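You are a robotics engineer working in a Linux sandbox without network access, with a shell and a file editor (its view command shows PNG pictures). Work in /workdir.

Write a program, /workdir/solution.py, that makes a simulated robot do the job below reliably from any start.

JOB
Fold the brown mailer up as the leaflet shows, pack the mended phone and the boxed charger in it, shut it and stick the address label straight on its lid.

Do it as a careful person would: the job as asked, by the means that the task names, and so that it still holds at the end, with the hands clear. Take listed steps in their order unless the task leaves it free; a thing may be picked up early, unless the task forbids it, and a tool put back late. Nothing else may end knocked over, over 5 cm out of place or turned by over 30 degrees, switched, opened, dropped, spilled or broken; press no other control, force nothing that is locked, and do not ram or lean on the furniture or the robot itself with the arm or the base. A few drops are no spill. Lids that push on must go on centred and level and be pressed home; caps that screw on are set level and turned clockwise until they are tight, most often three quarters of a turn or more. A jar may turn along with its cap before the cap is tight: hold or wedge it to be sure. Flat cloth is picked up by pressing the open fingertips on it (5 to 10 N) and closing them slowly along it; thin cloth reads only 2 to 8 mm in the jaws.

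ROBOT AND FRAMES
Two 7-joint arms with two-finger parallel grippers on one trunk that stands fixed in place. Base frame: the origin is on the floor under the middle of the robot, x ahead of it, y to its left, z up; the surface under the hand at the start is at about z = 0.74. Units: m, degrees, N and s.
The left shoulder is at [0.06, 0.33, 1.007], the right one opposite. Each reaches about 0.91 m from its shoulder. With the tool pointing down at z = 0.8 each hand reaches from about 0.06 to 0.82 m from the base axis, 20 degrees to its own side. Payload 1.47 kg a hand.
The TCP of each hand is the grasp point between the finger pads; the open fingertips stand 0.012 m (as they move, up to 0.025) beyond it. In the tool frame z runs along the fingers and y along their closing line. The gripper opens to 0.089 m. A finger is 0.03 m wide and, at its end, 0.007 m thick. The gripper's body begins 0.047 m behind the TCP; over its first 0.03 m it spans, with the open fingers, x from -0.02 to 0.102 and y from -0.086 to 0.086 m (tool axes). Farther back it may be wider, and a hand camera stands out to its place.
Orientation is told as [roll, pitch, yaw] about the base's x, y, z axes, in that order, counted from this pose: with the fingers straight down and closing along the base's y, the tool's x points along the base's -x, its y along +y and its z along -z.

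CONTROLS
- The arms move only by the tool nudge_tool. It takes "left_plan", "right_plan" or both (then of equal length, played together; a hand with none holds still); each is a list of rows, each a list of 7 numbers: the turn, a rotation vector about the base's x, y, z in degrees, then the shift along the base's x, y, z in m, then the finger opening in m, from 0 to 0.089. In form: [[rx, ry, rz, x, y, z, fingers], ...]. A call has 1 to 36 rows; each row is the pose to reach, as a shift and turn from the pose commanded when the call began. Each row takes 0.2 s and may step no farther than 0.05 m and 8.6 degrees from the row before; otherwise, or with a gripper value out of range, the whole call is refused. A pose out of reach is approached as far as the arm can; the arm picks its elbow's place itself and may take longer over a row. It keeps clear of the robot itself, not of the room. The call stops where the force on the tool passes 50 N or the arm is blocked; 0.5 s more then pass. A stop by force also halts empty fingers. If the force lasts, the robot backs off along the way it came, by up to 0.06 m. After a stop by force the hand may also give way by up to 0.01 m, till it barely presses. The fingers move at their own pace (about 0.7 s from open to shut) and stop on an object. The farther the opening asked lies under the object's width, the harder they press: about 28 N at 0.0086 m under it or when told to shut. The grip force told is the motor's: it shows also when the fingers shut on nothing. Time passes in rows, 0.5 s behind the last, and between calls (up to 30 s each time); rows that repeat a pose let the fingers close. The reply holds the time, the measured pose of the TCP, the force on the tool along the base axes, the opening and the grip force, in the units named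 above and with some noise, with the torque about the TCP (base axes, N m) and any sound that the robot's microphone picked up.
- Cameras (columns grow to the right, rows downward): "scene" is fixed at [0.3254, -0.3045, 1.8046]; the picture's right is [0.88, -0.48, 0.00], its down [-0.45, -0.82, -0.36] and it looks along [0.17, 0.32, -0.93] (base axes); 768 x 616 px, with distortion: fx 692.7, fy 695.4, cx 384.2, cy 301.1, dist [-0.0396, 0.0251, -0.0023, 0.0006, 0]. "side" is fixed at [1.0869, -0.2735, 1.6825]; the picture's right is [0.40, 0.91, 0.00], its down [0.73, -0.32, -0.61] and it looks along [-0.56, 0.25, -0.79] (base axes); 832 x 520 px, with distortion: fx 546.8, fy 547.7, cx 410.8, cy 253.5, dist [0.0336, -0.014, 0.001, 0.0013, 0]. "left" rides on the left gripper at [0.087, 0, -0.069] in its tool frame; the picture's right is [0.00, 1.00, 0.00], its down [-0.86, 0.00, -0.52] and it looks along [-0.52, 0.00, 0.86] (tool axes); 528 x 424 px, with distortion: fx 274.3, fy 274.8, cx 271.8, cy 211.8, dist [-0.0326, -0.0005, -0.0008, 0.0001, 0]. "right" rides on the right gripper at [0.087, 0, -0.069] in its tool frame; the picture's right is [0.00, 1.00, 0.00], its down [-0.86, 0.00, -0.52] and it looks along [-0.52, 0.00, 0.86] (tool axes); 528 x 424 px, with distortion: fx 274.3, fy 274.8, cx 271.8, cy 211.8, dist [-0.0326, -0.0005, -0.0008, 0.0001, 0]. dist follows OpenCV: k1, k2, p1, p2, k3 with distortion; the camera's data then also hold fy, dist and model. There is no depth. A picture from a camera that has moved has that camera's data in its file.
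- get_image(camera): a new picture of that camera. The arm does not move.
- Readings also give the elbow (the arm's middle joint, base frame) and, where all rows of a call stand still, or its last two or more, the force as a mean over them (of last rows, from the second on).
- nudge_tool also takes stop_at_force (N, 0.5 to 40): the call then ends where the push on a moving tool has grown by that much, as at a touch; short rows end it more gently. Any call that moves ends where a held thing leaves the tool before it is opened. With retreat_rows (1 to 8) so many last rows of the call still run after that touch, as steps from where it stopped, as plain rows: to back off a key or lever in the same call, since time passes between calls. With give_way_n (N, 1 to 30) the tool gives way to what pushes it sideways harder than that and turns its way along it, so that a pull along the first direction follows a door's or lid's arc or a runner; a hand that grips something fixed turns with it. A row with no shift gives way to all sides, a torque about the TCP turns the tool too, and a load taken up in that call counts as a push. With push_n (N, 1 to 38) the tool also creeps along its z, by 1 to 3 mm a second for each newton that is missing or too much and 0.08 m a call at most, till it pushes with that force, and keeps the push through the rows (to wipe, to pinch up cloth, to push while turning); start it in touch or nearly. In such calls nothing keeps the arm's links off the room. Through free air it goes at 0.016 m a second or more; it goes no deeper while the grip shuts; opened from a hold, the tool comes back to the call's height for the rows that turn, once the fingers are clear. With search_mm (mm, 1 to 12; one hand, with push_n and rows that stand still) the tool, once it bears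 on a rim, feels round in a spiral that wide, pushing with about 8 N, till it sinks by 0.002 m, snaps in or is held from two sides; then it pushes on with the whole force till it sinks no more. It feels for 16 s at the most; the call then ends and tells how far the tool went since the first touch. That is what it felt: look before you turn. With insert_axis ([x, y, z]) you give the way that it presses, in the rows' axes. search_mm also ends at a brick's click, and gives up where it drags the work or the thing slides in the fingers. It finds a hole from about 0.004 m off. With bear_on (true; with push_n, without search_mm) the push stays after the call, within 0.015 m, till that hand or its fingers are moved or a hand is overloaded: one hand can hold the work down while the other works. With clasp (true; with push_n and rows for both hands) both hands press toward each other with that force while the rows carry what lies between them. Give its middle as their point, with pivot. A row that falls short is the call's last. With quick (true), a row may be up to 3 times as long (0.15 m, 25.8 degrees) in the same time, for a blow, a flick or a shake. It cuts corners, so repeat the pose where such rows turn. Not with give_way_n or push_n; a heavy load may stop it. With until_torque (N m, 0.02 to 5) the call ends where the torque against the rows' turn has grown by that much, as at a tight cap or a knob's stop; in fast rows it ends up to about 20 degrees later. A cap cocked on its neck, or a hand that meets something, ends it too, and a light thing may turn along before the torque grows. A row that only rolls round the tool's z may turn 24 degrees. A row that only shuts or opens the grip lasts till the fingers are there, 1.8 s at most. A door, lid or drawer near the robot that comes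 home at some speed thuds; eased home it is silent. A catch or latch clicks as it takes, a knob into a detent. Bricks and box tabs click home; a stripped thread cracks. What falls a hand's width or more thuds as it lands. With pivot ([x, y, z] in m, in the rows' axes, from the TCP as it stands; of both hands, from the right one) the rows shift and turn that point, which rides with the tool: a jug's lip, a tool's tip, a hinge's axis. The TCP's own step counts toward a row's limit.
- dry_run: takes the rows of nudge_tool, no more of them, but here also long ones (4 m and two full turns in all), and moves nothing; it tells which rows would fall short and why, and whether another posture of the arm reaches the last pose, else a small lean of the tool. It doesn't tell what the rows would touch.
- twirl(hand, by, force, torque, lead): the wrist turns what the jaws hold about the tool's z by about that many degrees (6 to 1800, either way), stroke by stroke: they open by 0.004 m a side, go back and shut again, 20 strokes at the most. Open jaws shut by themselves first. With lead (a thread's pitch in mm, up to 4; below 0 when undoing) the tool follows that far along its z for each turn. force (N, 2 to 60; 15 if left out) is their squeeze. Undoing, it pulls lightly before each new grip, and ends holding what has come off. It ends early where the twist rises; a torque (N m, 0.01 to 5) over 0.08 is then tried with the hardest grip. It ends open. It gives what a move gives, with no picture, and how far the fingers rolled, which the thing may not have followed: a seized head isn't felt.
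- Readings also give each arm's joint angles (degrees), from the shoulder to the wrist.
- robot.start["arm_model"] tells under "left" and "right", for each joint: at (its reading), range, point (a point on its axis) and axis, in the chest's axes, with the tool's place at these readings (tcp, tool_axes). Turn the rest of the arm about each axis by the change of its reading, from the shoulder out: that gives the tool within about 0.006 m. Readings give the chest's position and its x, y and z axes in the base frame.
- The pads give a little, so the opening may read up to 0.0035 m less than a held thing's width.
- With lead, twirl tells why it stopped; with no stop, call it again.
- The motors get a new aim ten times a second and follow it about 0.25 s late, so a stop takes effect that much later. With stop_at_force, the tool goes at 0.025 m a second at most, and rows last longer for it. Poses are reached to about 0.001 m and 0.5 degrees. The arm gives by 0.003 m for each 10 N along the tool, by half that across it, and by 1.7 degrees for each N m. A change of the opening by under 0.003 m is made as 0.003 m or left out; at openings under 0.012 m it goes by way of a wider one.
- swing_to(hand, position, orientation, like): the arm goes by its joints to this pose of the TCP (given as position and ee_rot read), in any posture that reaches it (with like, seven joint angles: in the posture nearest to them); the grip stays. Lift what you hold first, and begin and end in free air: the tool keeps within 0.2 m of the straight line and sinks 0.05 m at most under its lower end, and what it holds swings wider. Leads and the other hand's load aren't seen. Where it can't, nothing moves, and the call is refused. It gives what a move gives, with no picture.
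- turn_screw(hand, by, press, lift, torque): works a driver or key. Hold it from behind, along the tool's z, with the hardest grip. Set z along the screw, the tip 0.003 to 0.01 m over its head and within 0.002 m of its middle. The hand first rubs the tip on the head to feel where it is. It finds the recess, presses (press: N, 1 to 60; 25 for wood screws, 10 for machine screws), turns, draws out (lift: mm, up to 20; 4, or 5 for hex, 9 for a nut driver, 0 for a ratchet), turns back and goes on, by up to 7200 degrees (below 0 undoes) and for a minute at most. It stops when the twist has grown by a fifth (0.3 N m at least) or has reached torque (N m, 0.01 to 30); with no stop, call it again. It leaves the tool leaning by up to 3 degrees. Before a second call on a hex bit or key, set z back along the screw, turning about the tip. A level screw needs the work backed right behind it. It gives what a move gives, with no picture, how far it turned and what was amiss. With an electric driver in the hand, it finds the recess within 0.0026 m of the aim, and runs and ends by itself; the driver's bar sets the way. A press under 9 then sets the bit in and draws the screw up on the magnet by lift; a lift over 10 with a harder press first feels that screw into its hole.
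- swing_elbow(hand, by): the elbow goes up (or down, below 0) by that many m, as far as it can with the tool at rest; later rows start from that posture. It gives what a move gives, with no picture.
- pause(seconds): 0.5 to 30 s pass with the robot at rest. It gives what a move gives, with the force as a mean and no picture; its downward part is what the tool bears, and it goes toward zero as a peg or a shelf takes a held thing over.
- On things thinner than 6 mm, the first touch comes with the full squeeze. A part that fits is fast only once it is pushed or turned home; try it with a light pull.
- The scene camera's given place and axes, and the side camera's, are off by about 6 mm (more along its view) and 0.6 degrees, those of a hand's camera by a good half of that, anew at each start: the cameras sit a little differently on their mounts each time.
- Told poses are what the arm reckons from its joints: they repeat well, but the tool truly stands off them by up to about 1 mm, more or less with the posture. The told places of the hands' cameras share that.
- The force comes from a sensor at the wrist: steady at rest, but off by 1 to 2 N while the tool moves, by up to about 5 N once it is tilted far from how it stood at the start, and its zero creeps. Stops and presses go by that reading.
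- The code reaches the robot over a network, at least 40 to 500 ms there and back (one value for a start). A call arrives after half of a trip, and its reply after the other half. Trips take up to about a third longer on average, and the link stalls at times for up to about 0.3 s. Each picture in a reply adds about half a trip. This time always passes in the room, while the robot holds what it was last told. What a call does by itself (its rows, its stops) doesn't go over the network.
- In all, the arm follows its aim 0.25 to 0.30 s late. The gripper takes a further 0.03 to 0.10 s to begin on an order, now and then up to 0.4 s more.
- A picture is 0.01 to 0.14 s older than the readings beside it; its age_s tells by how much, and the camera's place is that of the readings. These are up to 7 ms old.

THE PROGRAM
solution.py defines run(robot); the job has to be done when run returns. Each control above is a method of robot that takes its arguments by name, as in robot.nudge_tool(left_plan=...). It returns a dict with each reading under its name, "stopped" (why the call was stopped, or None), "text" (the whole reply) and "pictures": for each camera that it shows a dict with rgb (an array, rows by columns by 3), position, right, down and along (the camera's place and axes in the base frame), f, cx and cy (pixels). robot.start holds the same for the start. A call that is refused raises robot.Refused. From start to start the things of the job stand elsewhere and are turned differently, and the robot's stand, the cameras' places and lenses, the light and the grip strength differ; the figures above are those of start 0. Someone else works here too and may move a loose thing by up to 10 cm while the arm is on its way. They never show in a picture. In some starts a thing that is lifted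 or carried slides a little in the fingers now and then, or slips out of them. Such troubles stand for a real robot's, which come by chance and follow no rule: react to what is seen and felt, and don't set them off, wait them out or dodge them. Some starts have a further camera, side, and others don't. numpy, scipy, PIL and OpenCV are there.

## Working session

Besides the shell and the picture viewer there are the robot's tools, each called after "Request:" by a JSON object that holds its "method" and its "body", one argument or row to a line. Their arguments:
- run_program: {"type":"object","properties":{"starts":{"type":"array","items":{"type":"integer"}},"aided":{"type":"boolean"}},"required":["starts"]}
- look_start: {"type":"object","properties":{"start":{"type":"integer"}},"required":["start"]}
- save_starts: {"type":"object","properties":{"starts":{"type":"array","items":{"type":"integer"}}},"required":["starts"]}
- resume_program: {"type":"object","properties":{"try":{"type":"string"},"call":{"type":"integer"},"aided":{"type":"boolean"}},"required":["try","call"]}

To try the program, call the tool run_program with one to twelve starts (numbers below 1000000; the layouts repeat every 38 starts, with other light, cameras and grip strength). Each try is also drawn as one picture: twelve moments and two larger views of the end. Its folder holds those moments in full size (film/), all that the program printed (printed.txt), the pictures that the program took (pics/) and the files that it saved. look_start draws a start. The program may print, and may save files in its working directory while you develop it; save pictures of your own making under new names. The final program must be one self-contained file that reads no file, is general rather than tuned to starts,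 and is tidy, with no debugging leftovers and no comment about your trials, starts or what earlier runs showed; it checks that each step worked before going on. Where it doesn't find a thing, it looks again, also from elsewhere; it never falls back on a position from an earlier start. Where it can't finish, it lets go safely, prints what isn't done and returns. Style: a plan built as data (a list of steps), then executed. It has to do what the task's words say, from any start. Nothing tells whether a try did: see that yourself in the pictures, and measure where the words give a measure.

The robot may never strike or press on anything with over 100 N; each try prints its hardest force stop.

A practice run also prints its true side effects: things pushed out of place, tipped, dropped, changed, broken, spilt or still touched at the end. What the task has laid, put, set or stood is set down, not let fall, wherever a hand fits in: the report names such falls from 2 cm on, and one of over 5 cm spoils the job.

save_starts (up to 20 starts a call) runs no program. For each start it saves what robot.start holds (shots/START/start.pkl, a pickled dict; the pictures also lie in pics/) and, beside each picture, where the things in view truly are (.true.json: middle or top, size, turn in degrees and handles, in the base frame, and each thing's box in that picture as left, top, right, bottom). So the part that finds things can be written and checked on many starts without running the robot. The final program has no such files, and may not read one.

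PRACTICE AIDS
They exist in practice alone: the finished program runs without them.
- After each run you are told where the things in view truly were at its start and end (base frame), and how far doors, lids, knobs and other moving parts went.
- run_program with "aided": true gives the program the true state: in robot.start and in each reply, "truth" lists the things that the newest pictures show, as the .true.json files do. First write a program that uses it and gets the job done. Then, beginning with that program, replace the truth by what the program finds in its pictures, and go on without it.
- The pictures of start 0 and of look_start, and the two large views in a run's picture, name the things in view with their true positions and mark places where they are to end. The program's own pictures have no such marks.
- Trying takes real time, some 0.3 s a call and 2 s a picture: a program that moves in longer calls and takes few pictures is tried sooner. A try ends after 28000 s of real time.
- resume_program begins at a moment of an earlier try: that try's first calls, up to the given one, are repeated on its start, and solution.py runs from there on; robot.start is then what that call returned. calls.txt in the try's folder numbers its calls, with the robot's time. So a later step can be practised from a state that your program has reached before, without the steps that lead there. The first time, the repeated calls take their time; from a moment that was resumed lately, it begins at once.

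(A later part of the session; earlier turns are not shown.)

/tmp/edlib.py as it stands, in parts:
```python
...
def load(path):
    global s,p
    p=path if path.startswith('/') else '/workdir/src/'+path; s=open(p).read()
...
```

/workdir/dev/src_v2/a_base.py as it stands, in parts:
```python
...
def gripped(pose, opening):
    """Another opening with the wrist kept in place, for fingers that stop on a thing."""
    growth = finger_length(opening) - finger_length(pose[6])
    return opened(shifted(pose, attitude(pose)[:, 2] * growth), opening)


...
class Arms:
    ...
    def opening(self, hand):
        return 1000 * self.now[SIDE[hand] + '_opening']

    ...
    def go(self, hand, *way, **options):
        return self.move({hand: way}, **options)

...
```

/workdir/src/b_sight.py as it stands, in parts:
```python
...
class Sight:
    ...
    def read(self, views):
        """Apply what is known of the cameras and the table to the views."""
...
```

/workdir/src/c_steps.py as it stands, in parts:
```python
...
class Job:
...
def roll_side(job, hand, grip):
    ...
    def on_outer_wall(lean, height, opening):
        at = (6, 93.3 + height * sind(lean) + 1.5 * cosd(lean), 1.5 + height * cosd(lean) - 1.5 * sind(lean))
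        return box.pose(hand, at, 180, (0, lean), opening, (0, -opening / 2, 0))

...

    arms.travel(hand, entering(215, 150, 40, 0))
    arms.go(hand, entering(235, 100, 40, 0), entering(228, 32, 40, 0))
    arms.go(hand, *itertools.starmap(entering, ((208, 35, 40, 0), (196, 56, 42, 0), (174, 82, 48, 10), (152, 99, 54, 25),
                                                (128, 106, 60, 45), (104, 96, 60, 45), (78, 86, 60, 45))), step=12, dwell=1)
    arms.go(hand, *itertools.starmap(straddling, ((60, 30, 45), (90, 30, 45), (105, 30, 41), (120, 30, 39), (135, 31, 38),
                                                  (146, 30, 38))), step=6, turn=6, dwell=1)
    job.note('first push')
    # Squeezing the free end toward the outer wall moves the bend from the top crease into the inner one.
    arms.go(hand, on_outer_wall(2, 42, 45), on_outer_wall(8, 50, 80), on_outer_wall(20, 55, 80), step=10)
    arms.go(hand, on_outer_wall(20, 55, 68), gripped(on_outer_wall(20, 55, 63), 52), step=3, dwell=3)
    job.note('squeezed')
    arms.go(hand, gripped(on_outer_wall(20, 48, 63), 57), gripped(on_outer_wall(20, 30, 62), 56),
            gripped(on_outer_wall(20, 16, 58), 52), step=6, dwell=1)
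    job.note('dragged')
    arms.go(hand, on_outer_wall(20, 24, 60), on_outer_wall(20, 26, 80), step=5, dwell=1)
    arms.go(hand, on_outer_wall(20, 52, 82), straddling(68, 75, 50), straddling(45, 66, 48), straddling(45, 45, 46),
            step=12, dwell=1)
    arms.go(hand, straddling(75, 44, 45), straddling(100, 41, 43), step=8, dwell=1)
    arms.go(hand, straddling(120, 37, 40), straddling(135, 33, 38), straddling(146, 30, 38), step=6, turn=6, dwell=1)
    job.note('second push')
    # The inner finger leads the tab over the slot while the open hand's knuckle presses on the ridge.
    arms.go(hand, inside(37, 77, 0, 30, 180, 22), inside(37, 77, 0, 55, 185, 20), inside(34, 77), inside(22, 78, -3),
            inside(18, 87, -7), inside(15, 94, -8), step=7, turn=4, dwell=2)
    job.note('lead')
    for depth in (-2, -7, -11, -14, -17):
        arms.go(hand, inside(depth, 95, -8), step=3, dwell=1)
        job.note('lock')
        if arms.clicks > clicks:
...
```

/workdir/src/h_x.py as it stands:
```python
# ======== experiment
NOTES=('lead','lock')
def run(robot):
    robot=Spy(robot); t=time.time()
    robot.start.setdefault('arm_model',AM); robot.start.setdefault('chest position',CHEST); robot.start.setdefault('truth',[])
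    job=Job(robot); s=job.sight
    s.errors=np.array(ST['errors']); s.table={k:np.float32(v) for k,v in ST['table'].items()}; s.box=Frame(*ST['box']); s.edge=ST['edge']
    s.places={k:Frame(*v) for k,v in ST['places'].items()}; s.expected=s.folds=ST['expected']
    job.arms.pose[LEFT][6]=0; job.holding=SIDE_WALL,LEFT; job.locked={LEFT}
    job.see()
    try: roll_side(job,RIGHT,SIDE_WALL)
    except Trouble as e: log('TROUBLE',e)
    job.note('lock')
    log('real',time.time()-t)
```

```bash
cd /workdir; grep -h -E "first push|squeezed|dragged |second push" runs/08[4-9]_start*/log.txt runs/09[0-2]_start*/log.txt | grep -E "(lt|rt)=" | sed -E 's/ (lfe|rfe|lbe|rbe|F|B|lid|tuck)=[-0-9]+//g; s/\[[^]]*\]//' | cut -c1-190 | head -70; python - <<'EOF'
import pickle
for run in ('105','106'):
    R=pickle.load(open(f'/workdir/runs/{run}_start1049/rec.pkl','rb'))
    for r in R['rec']: n=r['now']; print(run,n['right_ee_rot'],n['right_ft_force'],n['right_ft_torque'],n['left_finger_force'])
import glob
for f in sorted(glob.glob('/workdir/runs/09[3-8]_start*/rec.pkl')):
    R=pickle.load(open(f,'rb')); print(f.split('/')[-2],max(r['now']['left_finger_force'] for r in R['rec']),max(r['now']['right_finger_force'] for r in R['rec']),end='; ')
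EOF
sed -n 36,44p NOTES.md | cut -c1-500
```

```text
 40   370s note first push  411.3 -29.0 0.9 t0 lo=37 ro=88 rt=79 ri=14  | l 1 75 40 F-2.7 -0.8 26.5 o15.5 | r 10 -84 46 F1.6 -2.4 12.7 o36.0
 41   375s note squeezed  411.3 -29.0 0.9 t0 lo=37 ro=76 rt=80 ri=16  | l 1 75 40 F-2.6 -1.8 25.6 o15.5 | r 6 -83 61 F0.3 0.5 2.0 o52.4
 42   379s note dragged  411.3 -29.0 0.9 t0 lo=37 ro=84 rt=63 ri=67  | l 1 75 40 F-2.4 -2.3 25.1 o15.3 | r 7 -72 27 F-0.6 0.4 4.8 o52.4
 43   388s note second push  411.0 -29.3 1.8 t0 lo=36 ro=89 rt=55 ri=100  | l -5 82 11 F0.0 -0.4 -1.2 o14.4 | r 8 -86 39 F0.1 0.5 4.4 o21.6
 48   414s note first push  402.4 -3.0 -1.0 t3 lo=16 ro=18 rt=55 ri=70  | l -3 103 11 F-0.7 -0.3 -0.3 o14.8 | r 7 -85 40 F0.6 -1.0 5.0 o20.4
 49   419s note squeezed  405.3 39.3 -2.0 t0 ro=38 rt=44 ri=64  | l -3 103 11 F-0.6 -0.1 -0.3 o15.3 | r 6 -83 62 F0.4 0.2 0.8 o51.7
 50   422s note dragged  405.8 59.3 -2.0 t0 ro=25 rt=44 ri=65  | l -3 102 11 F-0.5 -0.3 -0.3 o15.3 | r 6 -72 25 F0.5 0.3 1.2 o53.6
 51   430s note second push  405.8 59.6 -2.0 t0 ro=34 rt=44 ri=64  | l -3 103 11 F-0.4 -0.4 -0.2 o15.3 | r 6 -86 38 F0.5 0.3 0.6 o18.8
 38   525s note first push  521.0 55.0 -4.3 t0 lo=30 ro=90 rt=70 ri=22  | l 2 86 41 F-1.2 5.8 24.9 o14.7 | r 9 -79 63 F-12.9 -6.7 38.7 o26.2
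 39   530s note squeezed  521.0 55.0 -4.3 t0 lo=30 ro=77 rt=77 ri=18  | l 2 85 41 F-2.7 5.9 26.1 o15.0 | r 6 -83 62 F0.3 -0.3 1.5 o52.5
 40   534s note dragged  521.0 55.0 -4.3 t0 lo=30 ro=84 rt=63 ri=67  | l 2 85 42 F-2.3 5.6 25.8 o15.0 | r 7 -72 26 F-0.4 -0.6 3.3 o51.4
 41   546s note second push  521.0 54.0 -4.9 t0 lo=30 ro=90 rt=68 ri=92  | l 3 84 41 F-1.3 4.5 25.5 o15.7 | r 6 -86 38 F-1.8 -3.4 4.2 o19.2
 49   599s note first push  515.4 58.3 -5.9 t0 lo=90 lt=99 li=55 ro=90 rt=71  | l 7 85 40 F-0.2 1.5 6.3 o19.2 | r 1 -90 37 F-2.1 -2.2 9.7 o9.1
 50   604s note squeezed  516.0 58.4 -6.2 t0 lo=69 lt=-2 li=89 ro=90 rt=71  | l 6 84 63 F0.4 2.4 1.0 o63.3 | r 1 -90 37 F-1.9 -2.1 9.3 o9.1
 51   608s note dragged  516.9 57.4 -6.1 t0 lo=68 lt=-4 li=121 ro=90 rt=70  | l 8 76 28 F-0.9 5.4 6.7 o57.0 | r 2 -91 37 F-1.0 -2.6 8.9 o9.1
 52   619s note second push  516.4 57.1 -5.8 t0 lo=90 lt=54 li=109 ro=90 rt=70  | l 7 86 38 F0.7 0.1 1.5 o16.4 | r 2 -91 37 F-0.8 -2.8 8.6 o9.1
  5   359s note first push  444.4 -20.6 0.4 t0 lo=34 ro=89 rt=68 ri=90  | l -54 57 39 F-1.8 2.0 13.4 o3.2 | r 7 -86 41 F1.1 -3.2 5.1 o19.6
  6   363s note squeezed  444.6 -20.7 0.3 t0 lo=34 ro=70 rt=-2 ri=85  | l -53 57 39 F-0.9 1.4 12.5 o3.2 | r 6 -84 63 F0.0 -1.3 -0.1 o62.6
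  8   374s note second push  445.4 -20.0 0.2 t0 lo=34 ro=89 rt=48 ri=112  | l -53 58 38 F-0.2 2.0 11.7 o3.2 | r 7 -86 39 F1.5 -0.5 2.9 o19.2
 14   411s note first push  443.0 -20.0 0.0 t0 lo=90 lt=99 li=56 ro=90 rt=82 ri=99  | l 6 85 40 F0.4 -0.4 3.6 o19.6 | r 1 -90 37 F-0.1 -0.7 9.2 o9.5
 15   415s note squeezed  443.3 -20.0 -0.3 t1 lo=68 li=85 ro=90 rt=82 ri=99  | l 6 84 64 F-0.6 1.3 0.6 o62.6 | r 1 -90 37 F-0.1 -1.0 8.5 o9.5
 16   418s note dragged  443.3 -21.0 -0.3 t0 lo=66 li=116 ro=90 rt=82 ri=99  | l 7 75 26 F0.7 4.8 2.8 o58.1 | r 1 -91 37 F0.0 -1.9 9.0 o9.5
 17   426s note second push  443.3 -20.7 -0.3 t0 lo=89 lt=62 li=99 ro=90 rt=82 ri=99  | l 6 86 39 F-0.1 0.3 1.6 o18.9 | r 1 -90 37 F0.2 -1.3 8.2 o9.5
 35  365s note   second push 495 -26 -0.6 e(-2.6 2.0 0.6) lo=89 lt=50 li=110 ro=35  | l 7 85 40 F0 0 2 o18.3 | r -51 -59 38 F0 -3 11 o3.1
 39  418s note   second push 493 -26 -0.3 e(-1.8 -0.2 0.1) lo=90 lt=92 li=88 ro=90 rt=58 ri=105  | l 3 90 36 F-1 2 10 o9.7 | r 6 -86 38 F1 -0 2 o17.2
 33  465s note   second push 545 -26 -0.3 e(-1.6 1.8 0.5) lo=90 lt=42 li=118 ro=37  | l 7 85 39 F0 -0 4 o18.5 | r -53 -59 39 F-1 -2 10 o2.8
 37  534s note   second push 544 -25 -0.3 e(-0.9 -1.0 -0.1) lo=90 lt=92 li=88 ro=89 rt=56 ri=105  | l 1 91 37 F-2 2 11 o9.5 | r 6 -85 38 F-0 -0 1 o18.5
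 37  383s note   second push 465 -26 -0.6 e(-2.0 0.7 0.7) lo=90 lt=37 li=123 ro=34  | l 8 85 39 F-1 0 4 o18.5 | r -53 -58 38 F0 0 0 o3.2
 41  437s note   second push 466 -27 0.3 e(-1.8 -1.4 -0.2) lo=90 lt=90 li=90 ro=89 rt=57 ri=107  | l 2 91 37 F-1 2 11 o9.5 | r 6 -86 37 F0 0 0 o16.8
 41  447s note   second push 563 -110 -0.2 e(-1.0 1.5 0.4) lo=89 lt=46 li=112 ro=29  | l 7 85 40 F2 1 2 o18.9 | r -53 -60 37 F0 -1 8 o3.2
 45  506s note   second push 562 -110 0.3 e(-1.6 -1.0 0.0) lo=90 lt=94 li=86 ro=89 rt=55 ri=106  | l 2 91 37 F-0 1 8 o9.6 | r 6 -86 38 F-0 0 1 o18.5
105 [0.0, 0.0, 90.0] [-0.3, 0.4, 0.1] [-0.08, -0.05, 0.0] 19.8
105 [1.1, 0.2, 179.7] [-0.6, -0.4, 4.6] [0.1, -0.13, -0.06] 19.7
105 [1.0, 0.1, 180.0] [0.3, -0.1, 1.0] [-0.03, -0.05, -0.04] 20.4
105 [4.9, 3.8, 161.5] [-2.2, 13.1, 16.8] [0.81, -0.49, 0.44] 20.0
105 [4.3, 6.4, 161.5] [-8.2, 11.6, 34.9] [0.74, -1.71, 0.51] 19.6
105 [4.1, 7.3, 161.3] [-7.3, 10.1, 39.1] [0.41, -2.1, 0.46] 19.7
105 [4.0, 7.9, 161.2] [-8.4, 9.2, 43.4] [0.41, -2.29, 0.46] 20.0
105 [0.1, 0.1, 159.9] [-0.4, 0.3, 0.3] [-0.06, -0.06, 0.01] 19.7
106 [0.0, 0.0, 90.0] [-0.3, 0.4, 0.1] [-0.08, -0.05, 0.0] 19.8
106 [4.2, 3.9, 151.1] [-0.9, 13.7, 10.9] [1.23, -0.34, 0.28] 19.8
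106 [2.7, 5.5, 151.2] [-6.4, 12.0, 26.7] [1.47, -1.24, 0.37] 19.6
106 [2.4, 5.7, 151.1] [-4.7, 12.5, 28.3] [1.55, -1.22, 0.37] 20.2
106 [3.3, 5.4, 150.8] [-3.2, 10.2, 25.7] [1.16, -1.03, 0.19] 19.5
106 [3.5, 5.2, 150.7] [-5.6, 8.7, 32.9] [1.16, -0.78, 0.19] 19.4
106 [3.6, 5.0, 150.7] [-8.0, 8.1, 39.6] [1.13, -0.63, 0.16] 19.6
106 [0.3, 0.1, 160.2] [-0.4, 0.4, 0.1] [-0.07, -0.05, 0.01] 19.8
```

```bash
cd /workdir; for r in runs/09[3-8]_start*; do echo -n "$(basename $r): "; grep -h -E "^ +squeezed" $r/log.txt | sed -E 's/.*\| l .* o([0-9.]+) \| r .* o([0-9.]+)/\1 \2/' | tr '\n' ';'; echo; done | grep ';'
cp dev/src_v2/c_steps.py src/c_steps.py; cp src/c_steps.py /tmp/c_keep.py; python - <<'EOF'
p='/workdir/src/c_steps.py'; s=open(p).read()
s=s.replace("""    job.note('squeezed')
""","""    job.note('squeezed')
    arms.go(hand, gripped(on_outer_wall(20, 55, 63), 40), dwell=10); job.note('long')
    for _ in range(2):
        arms.go(hand, gripped(on_outer_wall(20, 55, 63), 72), dwell=2)
        arms.go(hand, gripped(on_outer_wall(20, 55, 63), 40), dwell=3); job.note('pump')
    arms.go(hand, gripped(on_outer_wall(20, 45, 63), 40), step=4, dwell=2); job.note('h45')
    arms.go(hand, gripped(on_outer_wall(20, 35, 62), 40), step=4, dwell=2); job.note('h35')
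    arms.go(hand, gripped(on_outer_wall(20, 25, 60), 40), step=4, dwell=2); job.note('h25')
    arms.go(hand, gripped(on_outer_wall(20, 16, 58), 52), step=6, dwell=1)
""")
s=s.replace("""    arms.go(hand, gripped(on_outer_wall(20, 48, 63), 57), gripped(on_outer_wall(20, 30, 62), 56),
            gripped(on_outer_wall(20, 16, 58), 52), step=6, dwell=1)
""","")
open(p,'w').write(s)
p='/workdir/src/h_x.py'; s=open(p).read()
s=s.replace("NOTES=('lead','lock')","NOTES=('squeezed','h45','h35','h25','dragged','second push')")
open(p,'w').write(s)
EOF
src/mk h_log.py h_cfg.py h_x.py; cp /tmp/c_keep.py src/c_steps.py
```

```text
093_start105: 63.1 2.7;9.5 62.7;
093_start76: 62.3 3.2;9.7 62.6;
093_start93: 62.6 2.7;9.5 62.9;
093_start97: 63.3 2.9;9.7 62.9;
094_start121: 62.5 3.3;9.7 62.7;
094_start125: 62.6 3.2;9.7 62.6;
094_start132: 62.3 2.8;9.5 62.6;
094_start136: 62.4 3.2;9.7 64.0;
095_start133: 63.2 2.9;9.6 63.2;
095_start138: 63.2 3.2;9.5 63.2;
095_start139: 62.1 3.3;9.6 63.3;
095_start142: 62.4 3.1;9.5 63.3;
098_start224: 62.8 2.7;9.7 62.8;
098_start225: 62.4 3.2;9.6 62.8;
098_start231: 63.4 2.9;9.6 63.4;
098_start238: 62.7 2.6;9.6 63.4;
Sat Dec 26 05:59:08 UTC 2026
```

Request:
{"method": "resume_program", "body": {
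  "try": "102_start1049",
  "call": 258,
  "aided": true
}}

```text
start 1049: the program ran to its end; ended at 450 s after 36 calls; force stops 0; side effects: post box left side is still touched; post box left inner is still touched; picture: runs/107_start1049/film.png
truly, at the start (base frame, m): brown mailer middle [0.529, -0.036, 0.741], turned -107.0 degrees; mended phone middle [0.797, -0.414, 0.754], turned -90.0 degrees; brown mailer inside top [0.533, -0.037, 0.743], turned -107.0 degrees; boxed charger middle [0.68, -0.414, 0.756], turned -90.0 degrees; address label middle [0.548, 0.277, 0.815], turned -84.0 degrees; brown mailer right inner wall middle [0.472, -0.218, 0.741], turned to -0.0 degrees (shut 90.0, open 0.0); brown mailer right wall top middle [0.482, -0.186, 0.741], turned to -0.0 degrees (shut 90.0, open 0.0); brown mailer right outer wall middle [0.492, -0.154, 0.741], turned to -0.0 degrees (shut 90.0, open 0.0); brown mailer right back ear middle [0.572, -0.167, 0.741], turned to 0.0 degrees (shut 90.0, open 0.0); brown mailer left front ear middle [0.485, 0.096, 0.741], turned to -0.0 degrees (shut 90.0, open 0.0); brown mailer front wall middle [0.451, -0.011, 0.741], turned to -0.0 degrees (shut 90.0, open 0.0); brown mailer right lid wing middle [0.653, -0.184, 0.741], turned to 0.0 degrees (shut 90.0, open 0.0); brown mailer right front ear middle [0.418, -0.119, 0.741], turned to -0.0 degrees (shut 90.0, open 0.0); yellow job board middle [0.742, -0.414, 0.743], turned -90.0 degrees; brown mailer left outer wall middle [0.566, 0.083, 0.741], turned to -0.0 degrees (shut 90.0, open 0.0); brown mailer left wall top middle [0.576, 0.115, 0.741], turned to -0.0 degrees (shut 90.0, open 0.0)
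truly, at the end (base frame, m): brown mailer middle [0.49, -0.128, 0.741], turned -91.0 degrees; mended phone middle [0.797, -0.414, 0.754], turned -90.0 degrees; brown mailer inside top [0.494, -0.128, 0.743], turned -91.0 degrees; boxed charger middle [0.68, -0.414, 0.756], turned -90.0 degrees; address label middle [0.548, 0.277, 0.815], turned -84.0 degrees; brown mailer left wall top middle [0.491, -0.038, 0.802], turned to 92.0 degrees (shut 90.0, open 0.0); brown mailer left inner wall middle [0.491, -0.041, 0.773], turned to 88.4 degrees (shut 90.0, open 0.0); brown mailer left outer wall middle [0.491, -0.034, 0.772], turned to 89.6 degrees (shut 90.0, open 0.0); brown mailer left back ear middle [0.521, -0.038, 0.771], turned to 89.4 degrees (shut 90.0, open 0.0); brown mailer left front ear middle [0.461, -0.037, 0.771], turned to 89.5 degrees (shut 90.0, open 0.0); brown mailer left lid wing middle [0.545, -0.024, 0.852], turned to 1.3 degrees (shut 90.0, open 0.0); brown mailer back wall middle [0.542, -0.128, 0.772], turned to 88.0 degrees (shut 90.0, open 0.0); brown mailer front wall middle [0.438, -0.127, 0.772], turned to 89.0 degrees (shut 90.0, open 0.0); brown mailer lid middle [0.545, -0.128, 0.852], turned to 0.6 degrees (shut 90.0, open 0.0); brown mailer right lid wing middle [0.543, -0.233, 0.852], turned to 1.2 degrees (shut 90.0, open 0.0); brown mailer right inner wall middle [0.489, -0.269, 0.811], turned to 61.6 degrees (shut 90.0, open 0.0)
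truly, parts that move: brown mailer right inner wall turns from 90 (shut) to 0 (open) degrees: -0 at the start, -0 to 114.6 on the way, 61.6 at the end; brown mailer right wall top turns from 90 (shut) to 0 (open) degrees: -0 at the start, -33.2 to 99.3 on the way, 26.1 at the end; brown mailer right outer wall turns from 90 (shut) to 0 (open) degrees: -0 at the start, -0 to 90.4 on the way, 29.4 at the end; brown mailer right back ear turns from 90 (shut) to 0 (open) degrees: 0 at the start, 0 to 91.7 on the way, 79.1 at the end; brown mailer left front ear turns from 90 (shut) to 0 (open) degrees: -0 at the start, -0 to 89.5 on the way, 89.5 at the end; brown mailer front wall turns from 90 (shut) to 0 (open) degrees: -0 at the start, -0 to 89 on the way, 89 at the end; brown mailer right lid wing turns from 90 (shut) to 0 (open) degrees: 0 at the start, 0 to 1.2 on the way, 1.2 at the end; brown mailer right front ear turns from 90 (shut) to 0 (open) degrees: -0 at the start, -0 to 91.4 on the way, 86.8 at the end
```

```bash
cd /workdir; cat $(ls -d runs/* | tail -1)/log.txt | sed -E 's/\[[^]]*\]//' | cut -c1-230
```

```text
  0  392s track  161/163  490 -126 0.0 e(-1.8 -0.3 0.0) F=89 B=87 lbe=90 lo=90 lt=92 li=89  | l 5 89 35 F-2 2 10 o9.5 | r -7 -199 199 F-0 0 0 o25.9
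      first push  | l 5 89 35 F-0 1 8 o9.5 | r 6 -85 40 F-1 -1 5 o19.3
  1  409s note   squeezed 491 -126 -0.3 e(-1.9 -0.0 0.3) rfe=87 lbe=90 rbe=87 lo=90 lt=92 li=89 ro=68 rt=12 ri=74  | l 5 89 35 F-0 1 9 o9.5 | r 6 -84 63 F1 -2 0 o64.8
      long  | l 5 89 35 F-0 1 9 o9.5 | r 6 -84 63 F0 -2 -0 o63.2
      pump  | l 5 89 35 F-0 1 9 o9.5 | r 6 -84 62 F0 -2 2 o46.4
      pump  | l 5 89 35 F-0 1 9 o9.5 | r 6 -84 61 F1 -2 2 o47.2
  2  421s note   h45 491 -126 0.0 e(-2.3 -0.4 0.0) rfe=89 lbe=90 rbe=89 lo=90 lt=92 li=89 ro=82 rt=-26 ri=68  | l 5 90 35 F1 1 8 o9.5 | r 8 -82 60 F-5 -5 17 o48.4
  3  422s note   h35 491 -126 0.0 e(-2.3 -0.4 0.0) rfe=88 lbe=90 rbe=88 lo=90 lt=92 li=89 ro=78 rt=-29 ri=84  | l 5 90 35 F1 1 8 o9.5 | r 9 -81 50 F-5 -8 16 o54.0
  4  424s note   h25 492 -125 0.0 e(-3.3 -1.4 0.0) rfe=88 lbe=90 rbe=87 lo=90 lt=92 li=89 ro=71 rt=-6 ri=78  | l 5 91 35 F0 2 9 o9.5 | r 9 -80 41 F-2 -8 12 o58.3
  5  426s note   dragged 492 -125 0.0 e(-3.3 -1.4 0.0) rfe=87 lbe=90 rbe=87 lo=90 lt=92 li=89 ro=69 rt=-9 ri=93  | l 5 91 35 F0 2 9 o9.5 | r 8 -77 32 F-1 -7 10 o59.6
  6  434s note   second push 491 -127 0.0 e(-2.3 0.3 0.0) rfe=91 lbe=90 rbe=92 lo=90 lt=92 li=89 ro=73 rt=9 ri=110  | l 5 89 35 F0 0 8 o9.5 | r 6 -83 45 F-0 4 4 o61.9
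      lock  | l 5 88 35 F-1 -1 9 o9.5 | r -16 -129 7 F-2 3 8 o89.6
      lock  | l 5 88 35 F0 -1 8 o9.5 | r -15 -127 5 F-3 4 13 o90.0
      lock  | l 5 88 35 F0 -2 8 o9.5 | r -14 -126 3 F-6 5 19 o90.0
      lock  | l 5 88 35 F0 -2 8 o9.5 | r -13 -125 2 F-6 6 22 o89.6
      lock  | l 4 88 35 F1 -2 8 o9.5 | r -13 -124 2 F-8 6 27 o89.6
TROUBLE the tab has not clicked into its slot
      lock  | l 5 88 35 F-1 -0 8 o9.5 | r -10 -201 200 F-0 0 0 o88.7
real 161.87547659873962
```

```bash
cd /workdir; python - <<'EOF'
p='/workdir/src/c_steps.py'; s=open(p).read()
s=s.replace("""    job.note('squeezed')
""","""    if arms.opening(hand) > 63.8:
        arms.go(hand, gripped(on_outer_wall(20, 55, 63), 40), dwell=10)
    job.note('squeezed')
""")
open(p,'w').write(s)
p='/workdir/src/h_x.py'; s=open(p).read()
s=s.replace("NOTES=('squeezed','h45','h35','h25','dragged','second push')","NOTES=('squeezed','dragged','second push')")
open(p,'w').write(s)
EOF
src/mk h_log.py h_cfg.py h_x.py
```

```text
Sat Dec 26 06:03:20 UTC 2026
```

Request:
{"method": "resume_program", "body": {
  "try": "102_start1049",
  "call": 258,
  "aided": true
}}

```text
start 1049: the program ran to its end; ended at 438 s after 25 calls; force stops 0; side effects: post box left side is still touched; post box left inner is still touched; picture: runs/108_start1049/film.png
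truly, at the start (base frame, m): brown mailer middle [0.529, -0.036, 0.741], turned -107.0 degrees; mended phone middle [0.797, -0.414, 0.754], turned -90.0 degrees; brown mailer inside top [0.533, -0.037, 0.743], turned -107.0 degrees; boxed charger middle [0.68, -0.414, 0.756], turned -90.0 degrees; address label middle [0.548, 0.277, 0.815], turned -84.0 degrees; brown mailer right inner wall middle [0.472, -0.218, 0.741], turned to -0.0 degrees (shut 90.0, open 0.0); brown mailer right wall top middle [0.482, -0.186, 0.741], turned to -0.0 degrees (shut 90.0, open 0.0); brown mailer right outer wall middle [0.492, -0.154, 0.741], turned to -0.0 degrees (shut 90.0, open 0.0); brown mailer right back ear middle [0.572, -0.167, 0.741], turned to 0.0 degrees (shut 90.0, open 0.0); brown mailer left front ear middle [0.485, 0.096, 0.741], turned to -0.0 degrees (shut 90.0, open 0.0); brown mailer front wall middle [0.451, -0.011, 0.741], turned to -0.0 degrees (shut 90.0, open 0.0); brown mailer right lid wing middle [0.653, -0.184, 0.741], turned to 0.0 degrees (shut 90.0, open 0.0); brown mailer right front ear middle [0.418, -0.119, 0.741], turned to -0.0 degrees (shut 90.0, open 0.0); yellow job board middle [0.742, -0.414, 0.743], turned -90.0 degrees; brown mailer left outer wall middle [0.566, 0.083, 0.741], turned to -0.0 degrees (shut 90.0, open 0.0); brown mailer left wall top middle [0.576, 0.115, 0.741], turned to -0.0 degrees (shut 90.0, open 0.0)
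truly, at the end (base frame, m): brown mailer middle [0.49, -0.129, 0.742], turned -91.0 degrees; mended phone middle [0.797, -0.414, 0.754], turned -90.0 degrees; brown mailer inside top [0.494, -0.129, 0.743], turned -91.0 degrees; boxed charger middle [0.68, -0.414, 0.756], turned -90.0 degrees; address label middle [0.548, 0.277, 0.815], turned -84.0 degrees; brown mailer left wall top middle [0.49, -0.039, 0.802], turned to 92.0 degrees (shut 90.0, open 0.0); brown mailer left inner wall middle [0.49, -0.042, 0.773], turned to 88.4 degrees (shut 90.0, open 0.0); brown mailer left outer wall middle [0.49, -0.035, 0.772], turned to 89.6 degrees (shut 90.0, open 0.0); brown mailer left back ear middle [0.52, -0.039, 0.771], turned to 89.4 degrees (shut 90.0, open 0.0); brown mailer left front ear middle [0.461, -0.039, 0.771], turned to 89.4 degrees (shut 90.0, open 0.0); brown mailer left lid wing middle [0.544, -0.025, 0.852], turned to 1.3 degrees (shut 90.0, open 0.0); brown mailer back wall middle [0.541, -0.129, 0.772], turned to 89.1 degrees (shut 90.0, open 0.0); brown mailer front wall middle [0.438, -0.128, 0.772], turned to 89.2 degrees (shut 90.0, open 0.0); brown mailer lid middle [0.543, -0.129, 0.853], turned to -0.5 degrees (shut 90.0, open 0.0); brown mailer right lid wing middle [0.542, -0.234, 0.853], turned to 1.3 degrees (shut 90.0, open 0.0); brown mailer tuck flap middle [0.545, -0.129, 0.929], turned to -0.0 degrees (shut 90.0, open 0.0)
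truly, parts that move: brown mailer right inner wall turns from 90 (shut) to 0 (open) degrees: -0 at the start, -0 to 108.9 on the way, 86 at the end; brown mailer right wall top turns from 90 (shut) to 0 (open) degrees: -0 at the start, -0 to 99.5 on the way, 93.4 at the end; brown mailer right outer wall turns from 90 (shut) to 0 (open) degrees: -0 at the start, -0 to 90.4 on the way, 89.5 at the end; brown mailer right back ear turns from 90 (shut) to 0 (open) degrees: 0 at the start, 0 to 90.1 on the way, 89.4 at the end; brown mailer left front ear turns from 90 (shut) to 0 (open) degrees: -0 at the start, -0 to 89.4 on the way, 89.4 at the end; brown mailer front wall turns from 90 (shut) to 0 (open) degrees: -0 at the start, -0 to 89.2 on the way, 89.2 at the end; brown mailer right lid wing turns from 90 (shut) to 0 (open) degrees: 0 at the start, 0 to 1.3 on the way, 1.3 at the end; brown mailer right front ear turns from 90 (shut) to 0 (open) degrees: -0 at the start, -0 to 90.1 on the way, 89.4 at the end
```

```bash
cd /workdir; cat $(ls -d runs/* | tail -1)/log.txt | sed -E 's/\[[^]]*\]//' | cut -c1-230
```

```text
  0  392s track  160/162  490 -126 0.0 e(-1.7 -0.3 0.0) F=89 B=87 lbe=90 lo=90 lt=92 li=89  | l 5 89 35 F-2 2 10 o9.5 | r -7 -199 199 F-0 0 0 o25.9
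      first push  | l 5 89 35 F-1 2 9 o9.5 | r 6 -85 40 F-1 -0 5 o19.6
  1  412s note   squeezed 491 -126 -0.3 e(-1.9 -0.0 0.3) rfe=87 lbe=90 rbe=87 lo=90 lt=92 li=89 ro=69 ri=84  | l 5 89 35 F-0 1 9 o9.5 | r 6 -84 63 F-0 -2 -0 o63.2
  2  415s note   dragged 491 -125 -0.3 e(-2.6 -1.4 0.3) rfe=87 lbe=90 rbe=87 lo=90 lt=92 li=89 ro=66 rt=7 ri=108  | l 5 90 35 F0 2 10 o9.5 | r 8 -76 28 F0 -5 2 o59.6
  3  424s note   second push 491 -125 -0.3 e(-2.6 -1.0 0.3) rfe=89 lbe=90 rbe=89 lo=90 lt=92 li=89 ro=89 rt=66 ri=94  | l 5 90 35 F0 2 9 o9.5 | r 6 -86 38 F0 0 2 o19.3
      lock  | l 4 87 35 F-0 -2 7 o9.5 | r -11 -125 12 F2 7 12 o89.3
   note: ['heard: click']
      lock  | l 4 87 35 F-1 -2 9 o9.5 | r -11 -125 9 F-1 6 18 o89.3
      lock  | l 4 87 35 F-0 -2 7 o9.5 | r -11 -125 8 F-5 6 25 o88.7
      lock  | l 4 87 35 F-0 -2 7 o9.5 | r -11 -125 7 F-6 4 30 o88.7
      lock  | l 4 87 35 F-1 -2 8 o9.5 | r -10 -200 200 F-0 0 0 o88.7
real 126.67846131324768
```

```bash
cd /workdir; python - <<'EOF'
p='/workdir/src/c_steps.py'; s=open(p).read()
s=s.replace("""    # Squeezing the free end toward the outer wall moves the bend from the top crease into the inner one.
""","""    # Squeezing the free end toward the outer wall moves the bend from the top crease into the inner one,
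    # which takes longer with a weak grip.
""")
open(p,'w').write(s)
EOF
src/mk; diff dev/final_v2.py solution.py; cp solution.py dev/final_v3.py
(timeout 100 python dev/regress.py 098_start238 2>&1 | tail -12 | cut -c1-200) & (timeout 100 python dev/regress.py 094_start136 2>&1 | tail -12 | cut -c1-200 > /tmp/r2.txt) & (timeout 100 python dev/regress.py 095_start139 2>&1 | tail -12 | cut -c1-200 > /tmp/r3.txt) & wait; cat /tmp/r2.txt /tmp/r3.txt; cat dev/regress.py | head -40; cmp solution.py dev/final_v3.py
```

```text
769a770,778
>     def label_offered(self, views):
>         """Whether the label is on its feeder.  The feeder is known by it: without it, it keeps its place."""
>         known = self.places['feeder']
>         self.locate(views, 'feeder', known, 125, 30)
>         offered = self.locate(views, 'label', self.on_feeder(), 12, 8)
>         if not offered:
>             self.places['feeder'] = known
>         return offered
> 
774,775c783
<             self.locate(views, 'feeder', self.places['feeder'], 125, 30)
<             searches = (self.on_feeder(), 12, 8), (self.box, 45, 45)
---
>             there = self.locate(views, name, self.box, 45, 45) or self.label_offered(views)
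779c787,788
<         return self.places[name] if any(self.locate(views, name, *search) for search in searches) else None
---
>             there = any(self.locate(views, name, *search) for search in searches)
>         return self.places[name] if there else None
1287c1296,1297
<     # Squeezing the free end toward the outer wall moves the bend from the top crease into the inner one.
---
>     # Squeezing the free end toward the outer wall moves the bend from the top crease into the inner one,
>     # which takes longer with a weak grip.
1289a1300,1301
>     if arms.opening(hand) > 63.8:
>         arms.go(hand, gripped(on_outer_wall(20, 55, 63), 40), dwell=10)
238 sv 0.97 [0.64, 0.82, 0.85, 0.77] max [2.  1.9 1. ] p0.70 p0.73 p0.63 c0.75 c0.75 c0.85 l0.75 l0.76 l0.21- l0.79 l0.77 37s
136 sv 0.98 [0.62, 0.84, 0.6, 0.82] max [1.6 1.4 0.7] p0.61 p0.76 p0.64 c0.85 c0.79 c0.83 l0.76 l0.76 l0.09- l0.83 l0.83 37s
139 sv 0.97 [0.55, 0.8, 0.56, 0.81] max [2.  1.8 0.7] p0.67 p0.80 p0.63 c0.83 c0.79 c0.83 l0.75 l0.70 l0.09- l0.81 l0.81 38s
exec(open('/workdir/dev/vis.py').read())
_fit,_spot,_mis=fit,spot,mismatch; LAST=[]; SC=[]; MM=[]
def fit(*a,**k): r=_fit(*a,**k); LAST.append(r); return r
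def spot(*a,**k): r=_spot(*a,**k); SC.append(r[1]); return r
def mismatch(v,f): r=_mis(v,f); MM.append((r,f)); return r
SL={35:10,81:8,91:10}
for run in sys.argv[1:]:
    R=load_run(run); S=Sight(None,None); E=[]; out=[]; t0=time.time()
    LAST.clear(); SC.clear(); S.survey([v for k in range(4) for v in mkviews(R,k)])
    head='%s sv %.2f %s'%(run[-3:],LAST[-1].matched/LAST[-1].seen,np.round(SC,2).tolist())
    for k,r in enumerate(R['rec']):
        if r['kind'] not in('track','find'): continue
        S.box=Frame(*r['prior']); S.expected=dict(r['expected']); V=mkviews(R,k); S.pictures=lambda:V; LAST.clear(); SC.clear(); MM.clear()
        if r['kind']=='find':
            p=S.find(r['name']); out.append('%s%.2f%s'%(r['name'][0],SC[-1],'' if p else '-'))
            if r['name']!='label' and 'lay_in_box' not in r['where'] and p and not S.in_mailer(p) and False: pass
            continue
        if not r['folds'] and k%2: continue
        ok=S.track(r['folds'])
        if not ok: out.append(f'LOST{k}')
        if 'brown mailer' in r['truth']:
            T=true_frame(r['truth']); d=T.local(S.box.origin); E.append((d[0],d[1],S.box.yaw-T.yaw))
        if r['folds'] and 'square_tray' not in r['where']:
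            sl=10 if r['folds'].get('back wall')==35 or r['folds'].get('lid')==91 else 8 if r['folds']=={'back wall':81} else 18
            def lack(f): return max(np.sign(a)*(a-f.folds[n]) for n,a in r['folds'].items())-sl
            c=[(m+d,lack(f)) for (m,f),d in zip(MM[-4:],(0,600,200,100))]
            good=min([x for x,l in c if l<=0],default=9999); bad=min([x for x,l in c if l>0],default=9999)
            if bad-good<90 or lack(S)>-4: out.append('[%d %s margin %.0f lack %.0f]'%(k,SH[list(r['folds'])[0]],bad-good,lack(S)))
    E=np.array(E); print(head,'max',np.abs(E).max(0).round(1),' '.join(out),'%.0fs'%(time.time()-t0),flush=True)
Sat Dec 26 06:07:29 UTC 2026
```

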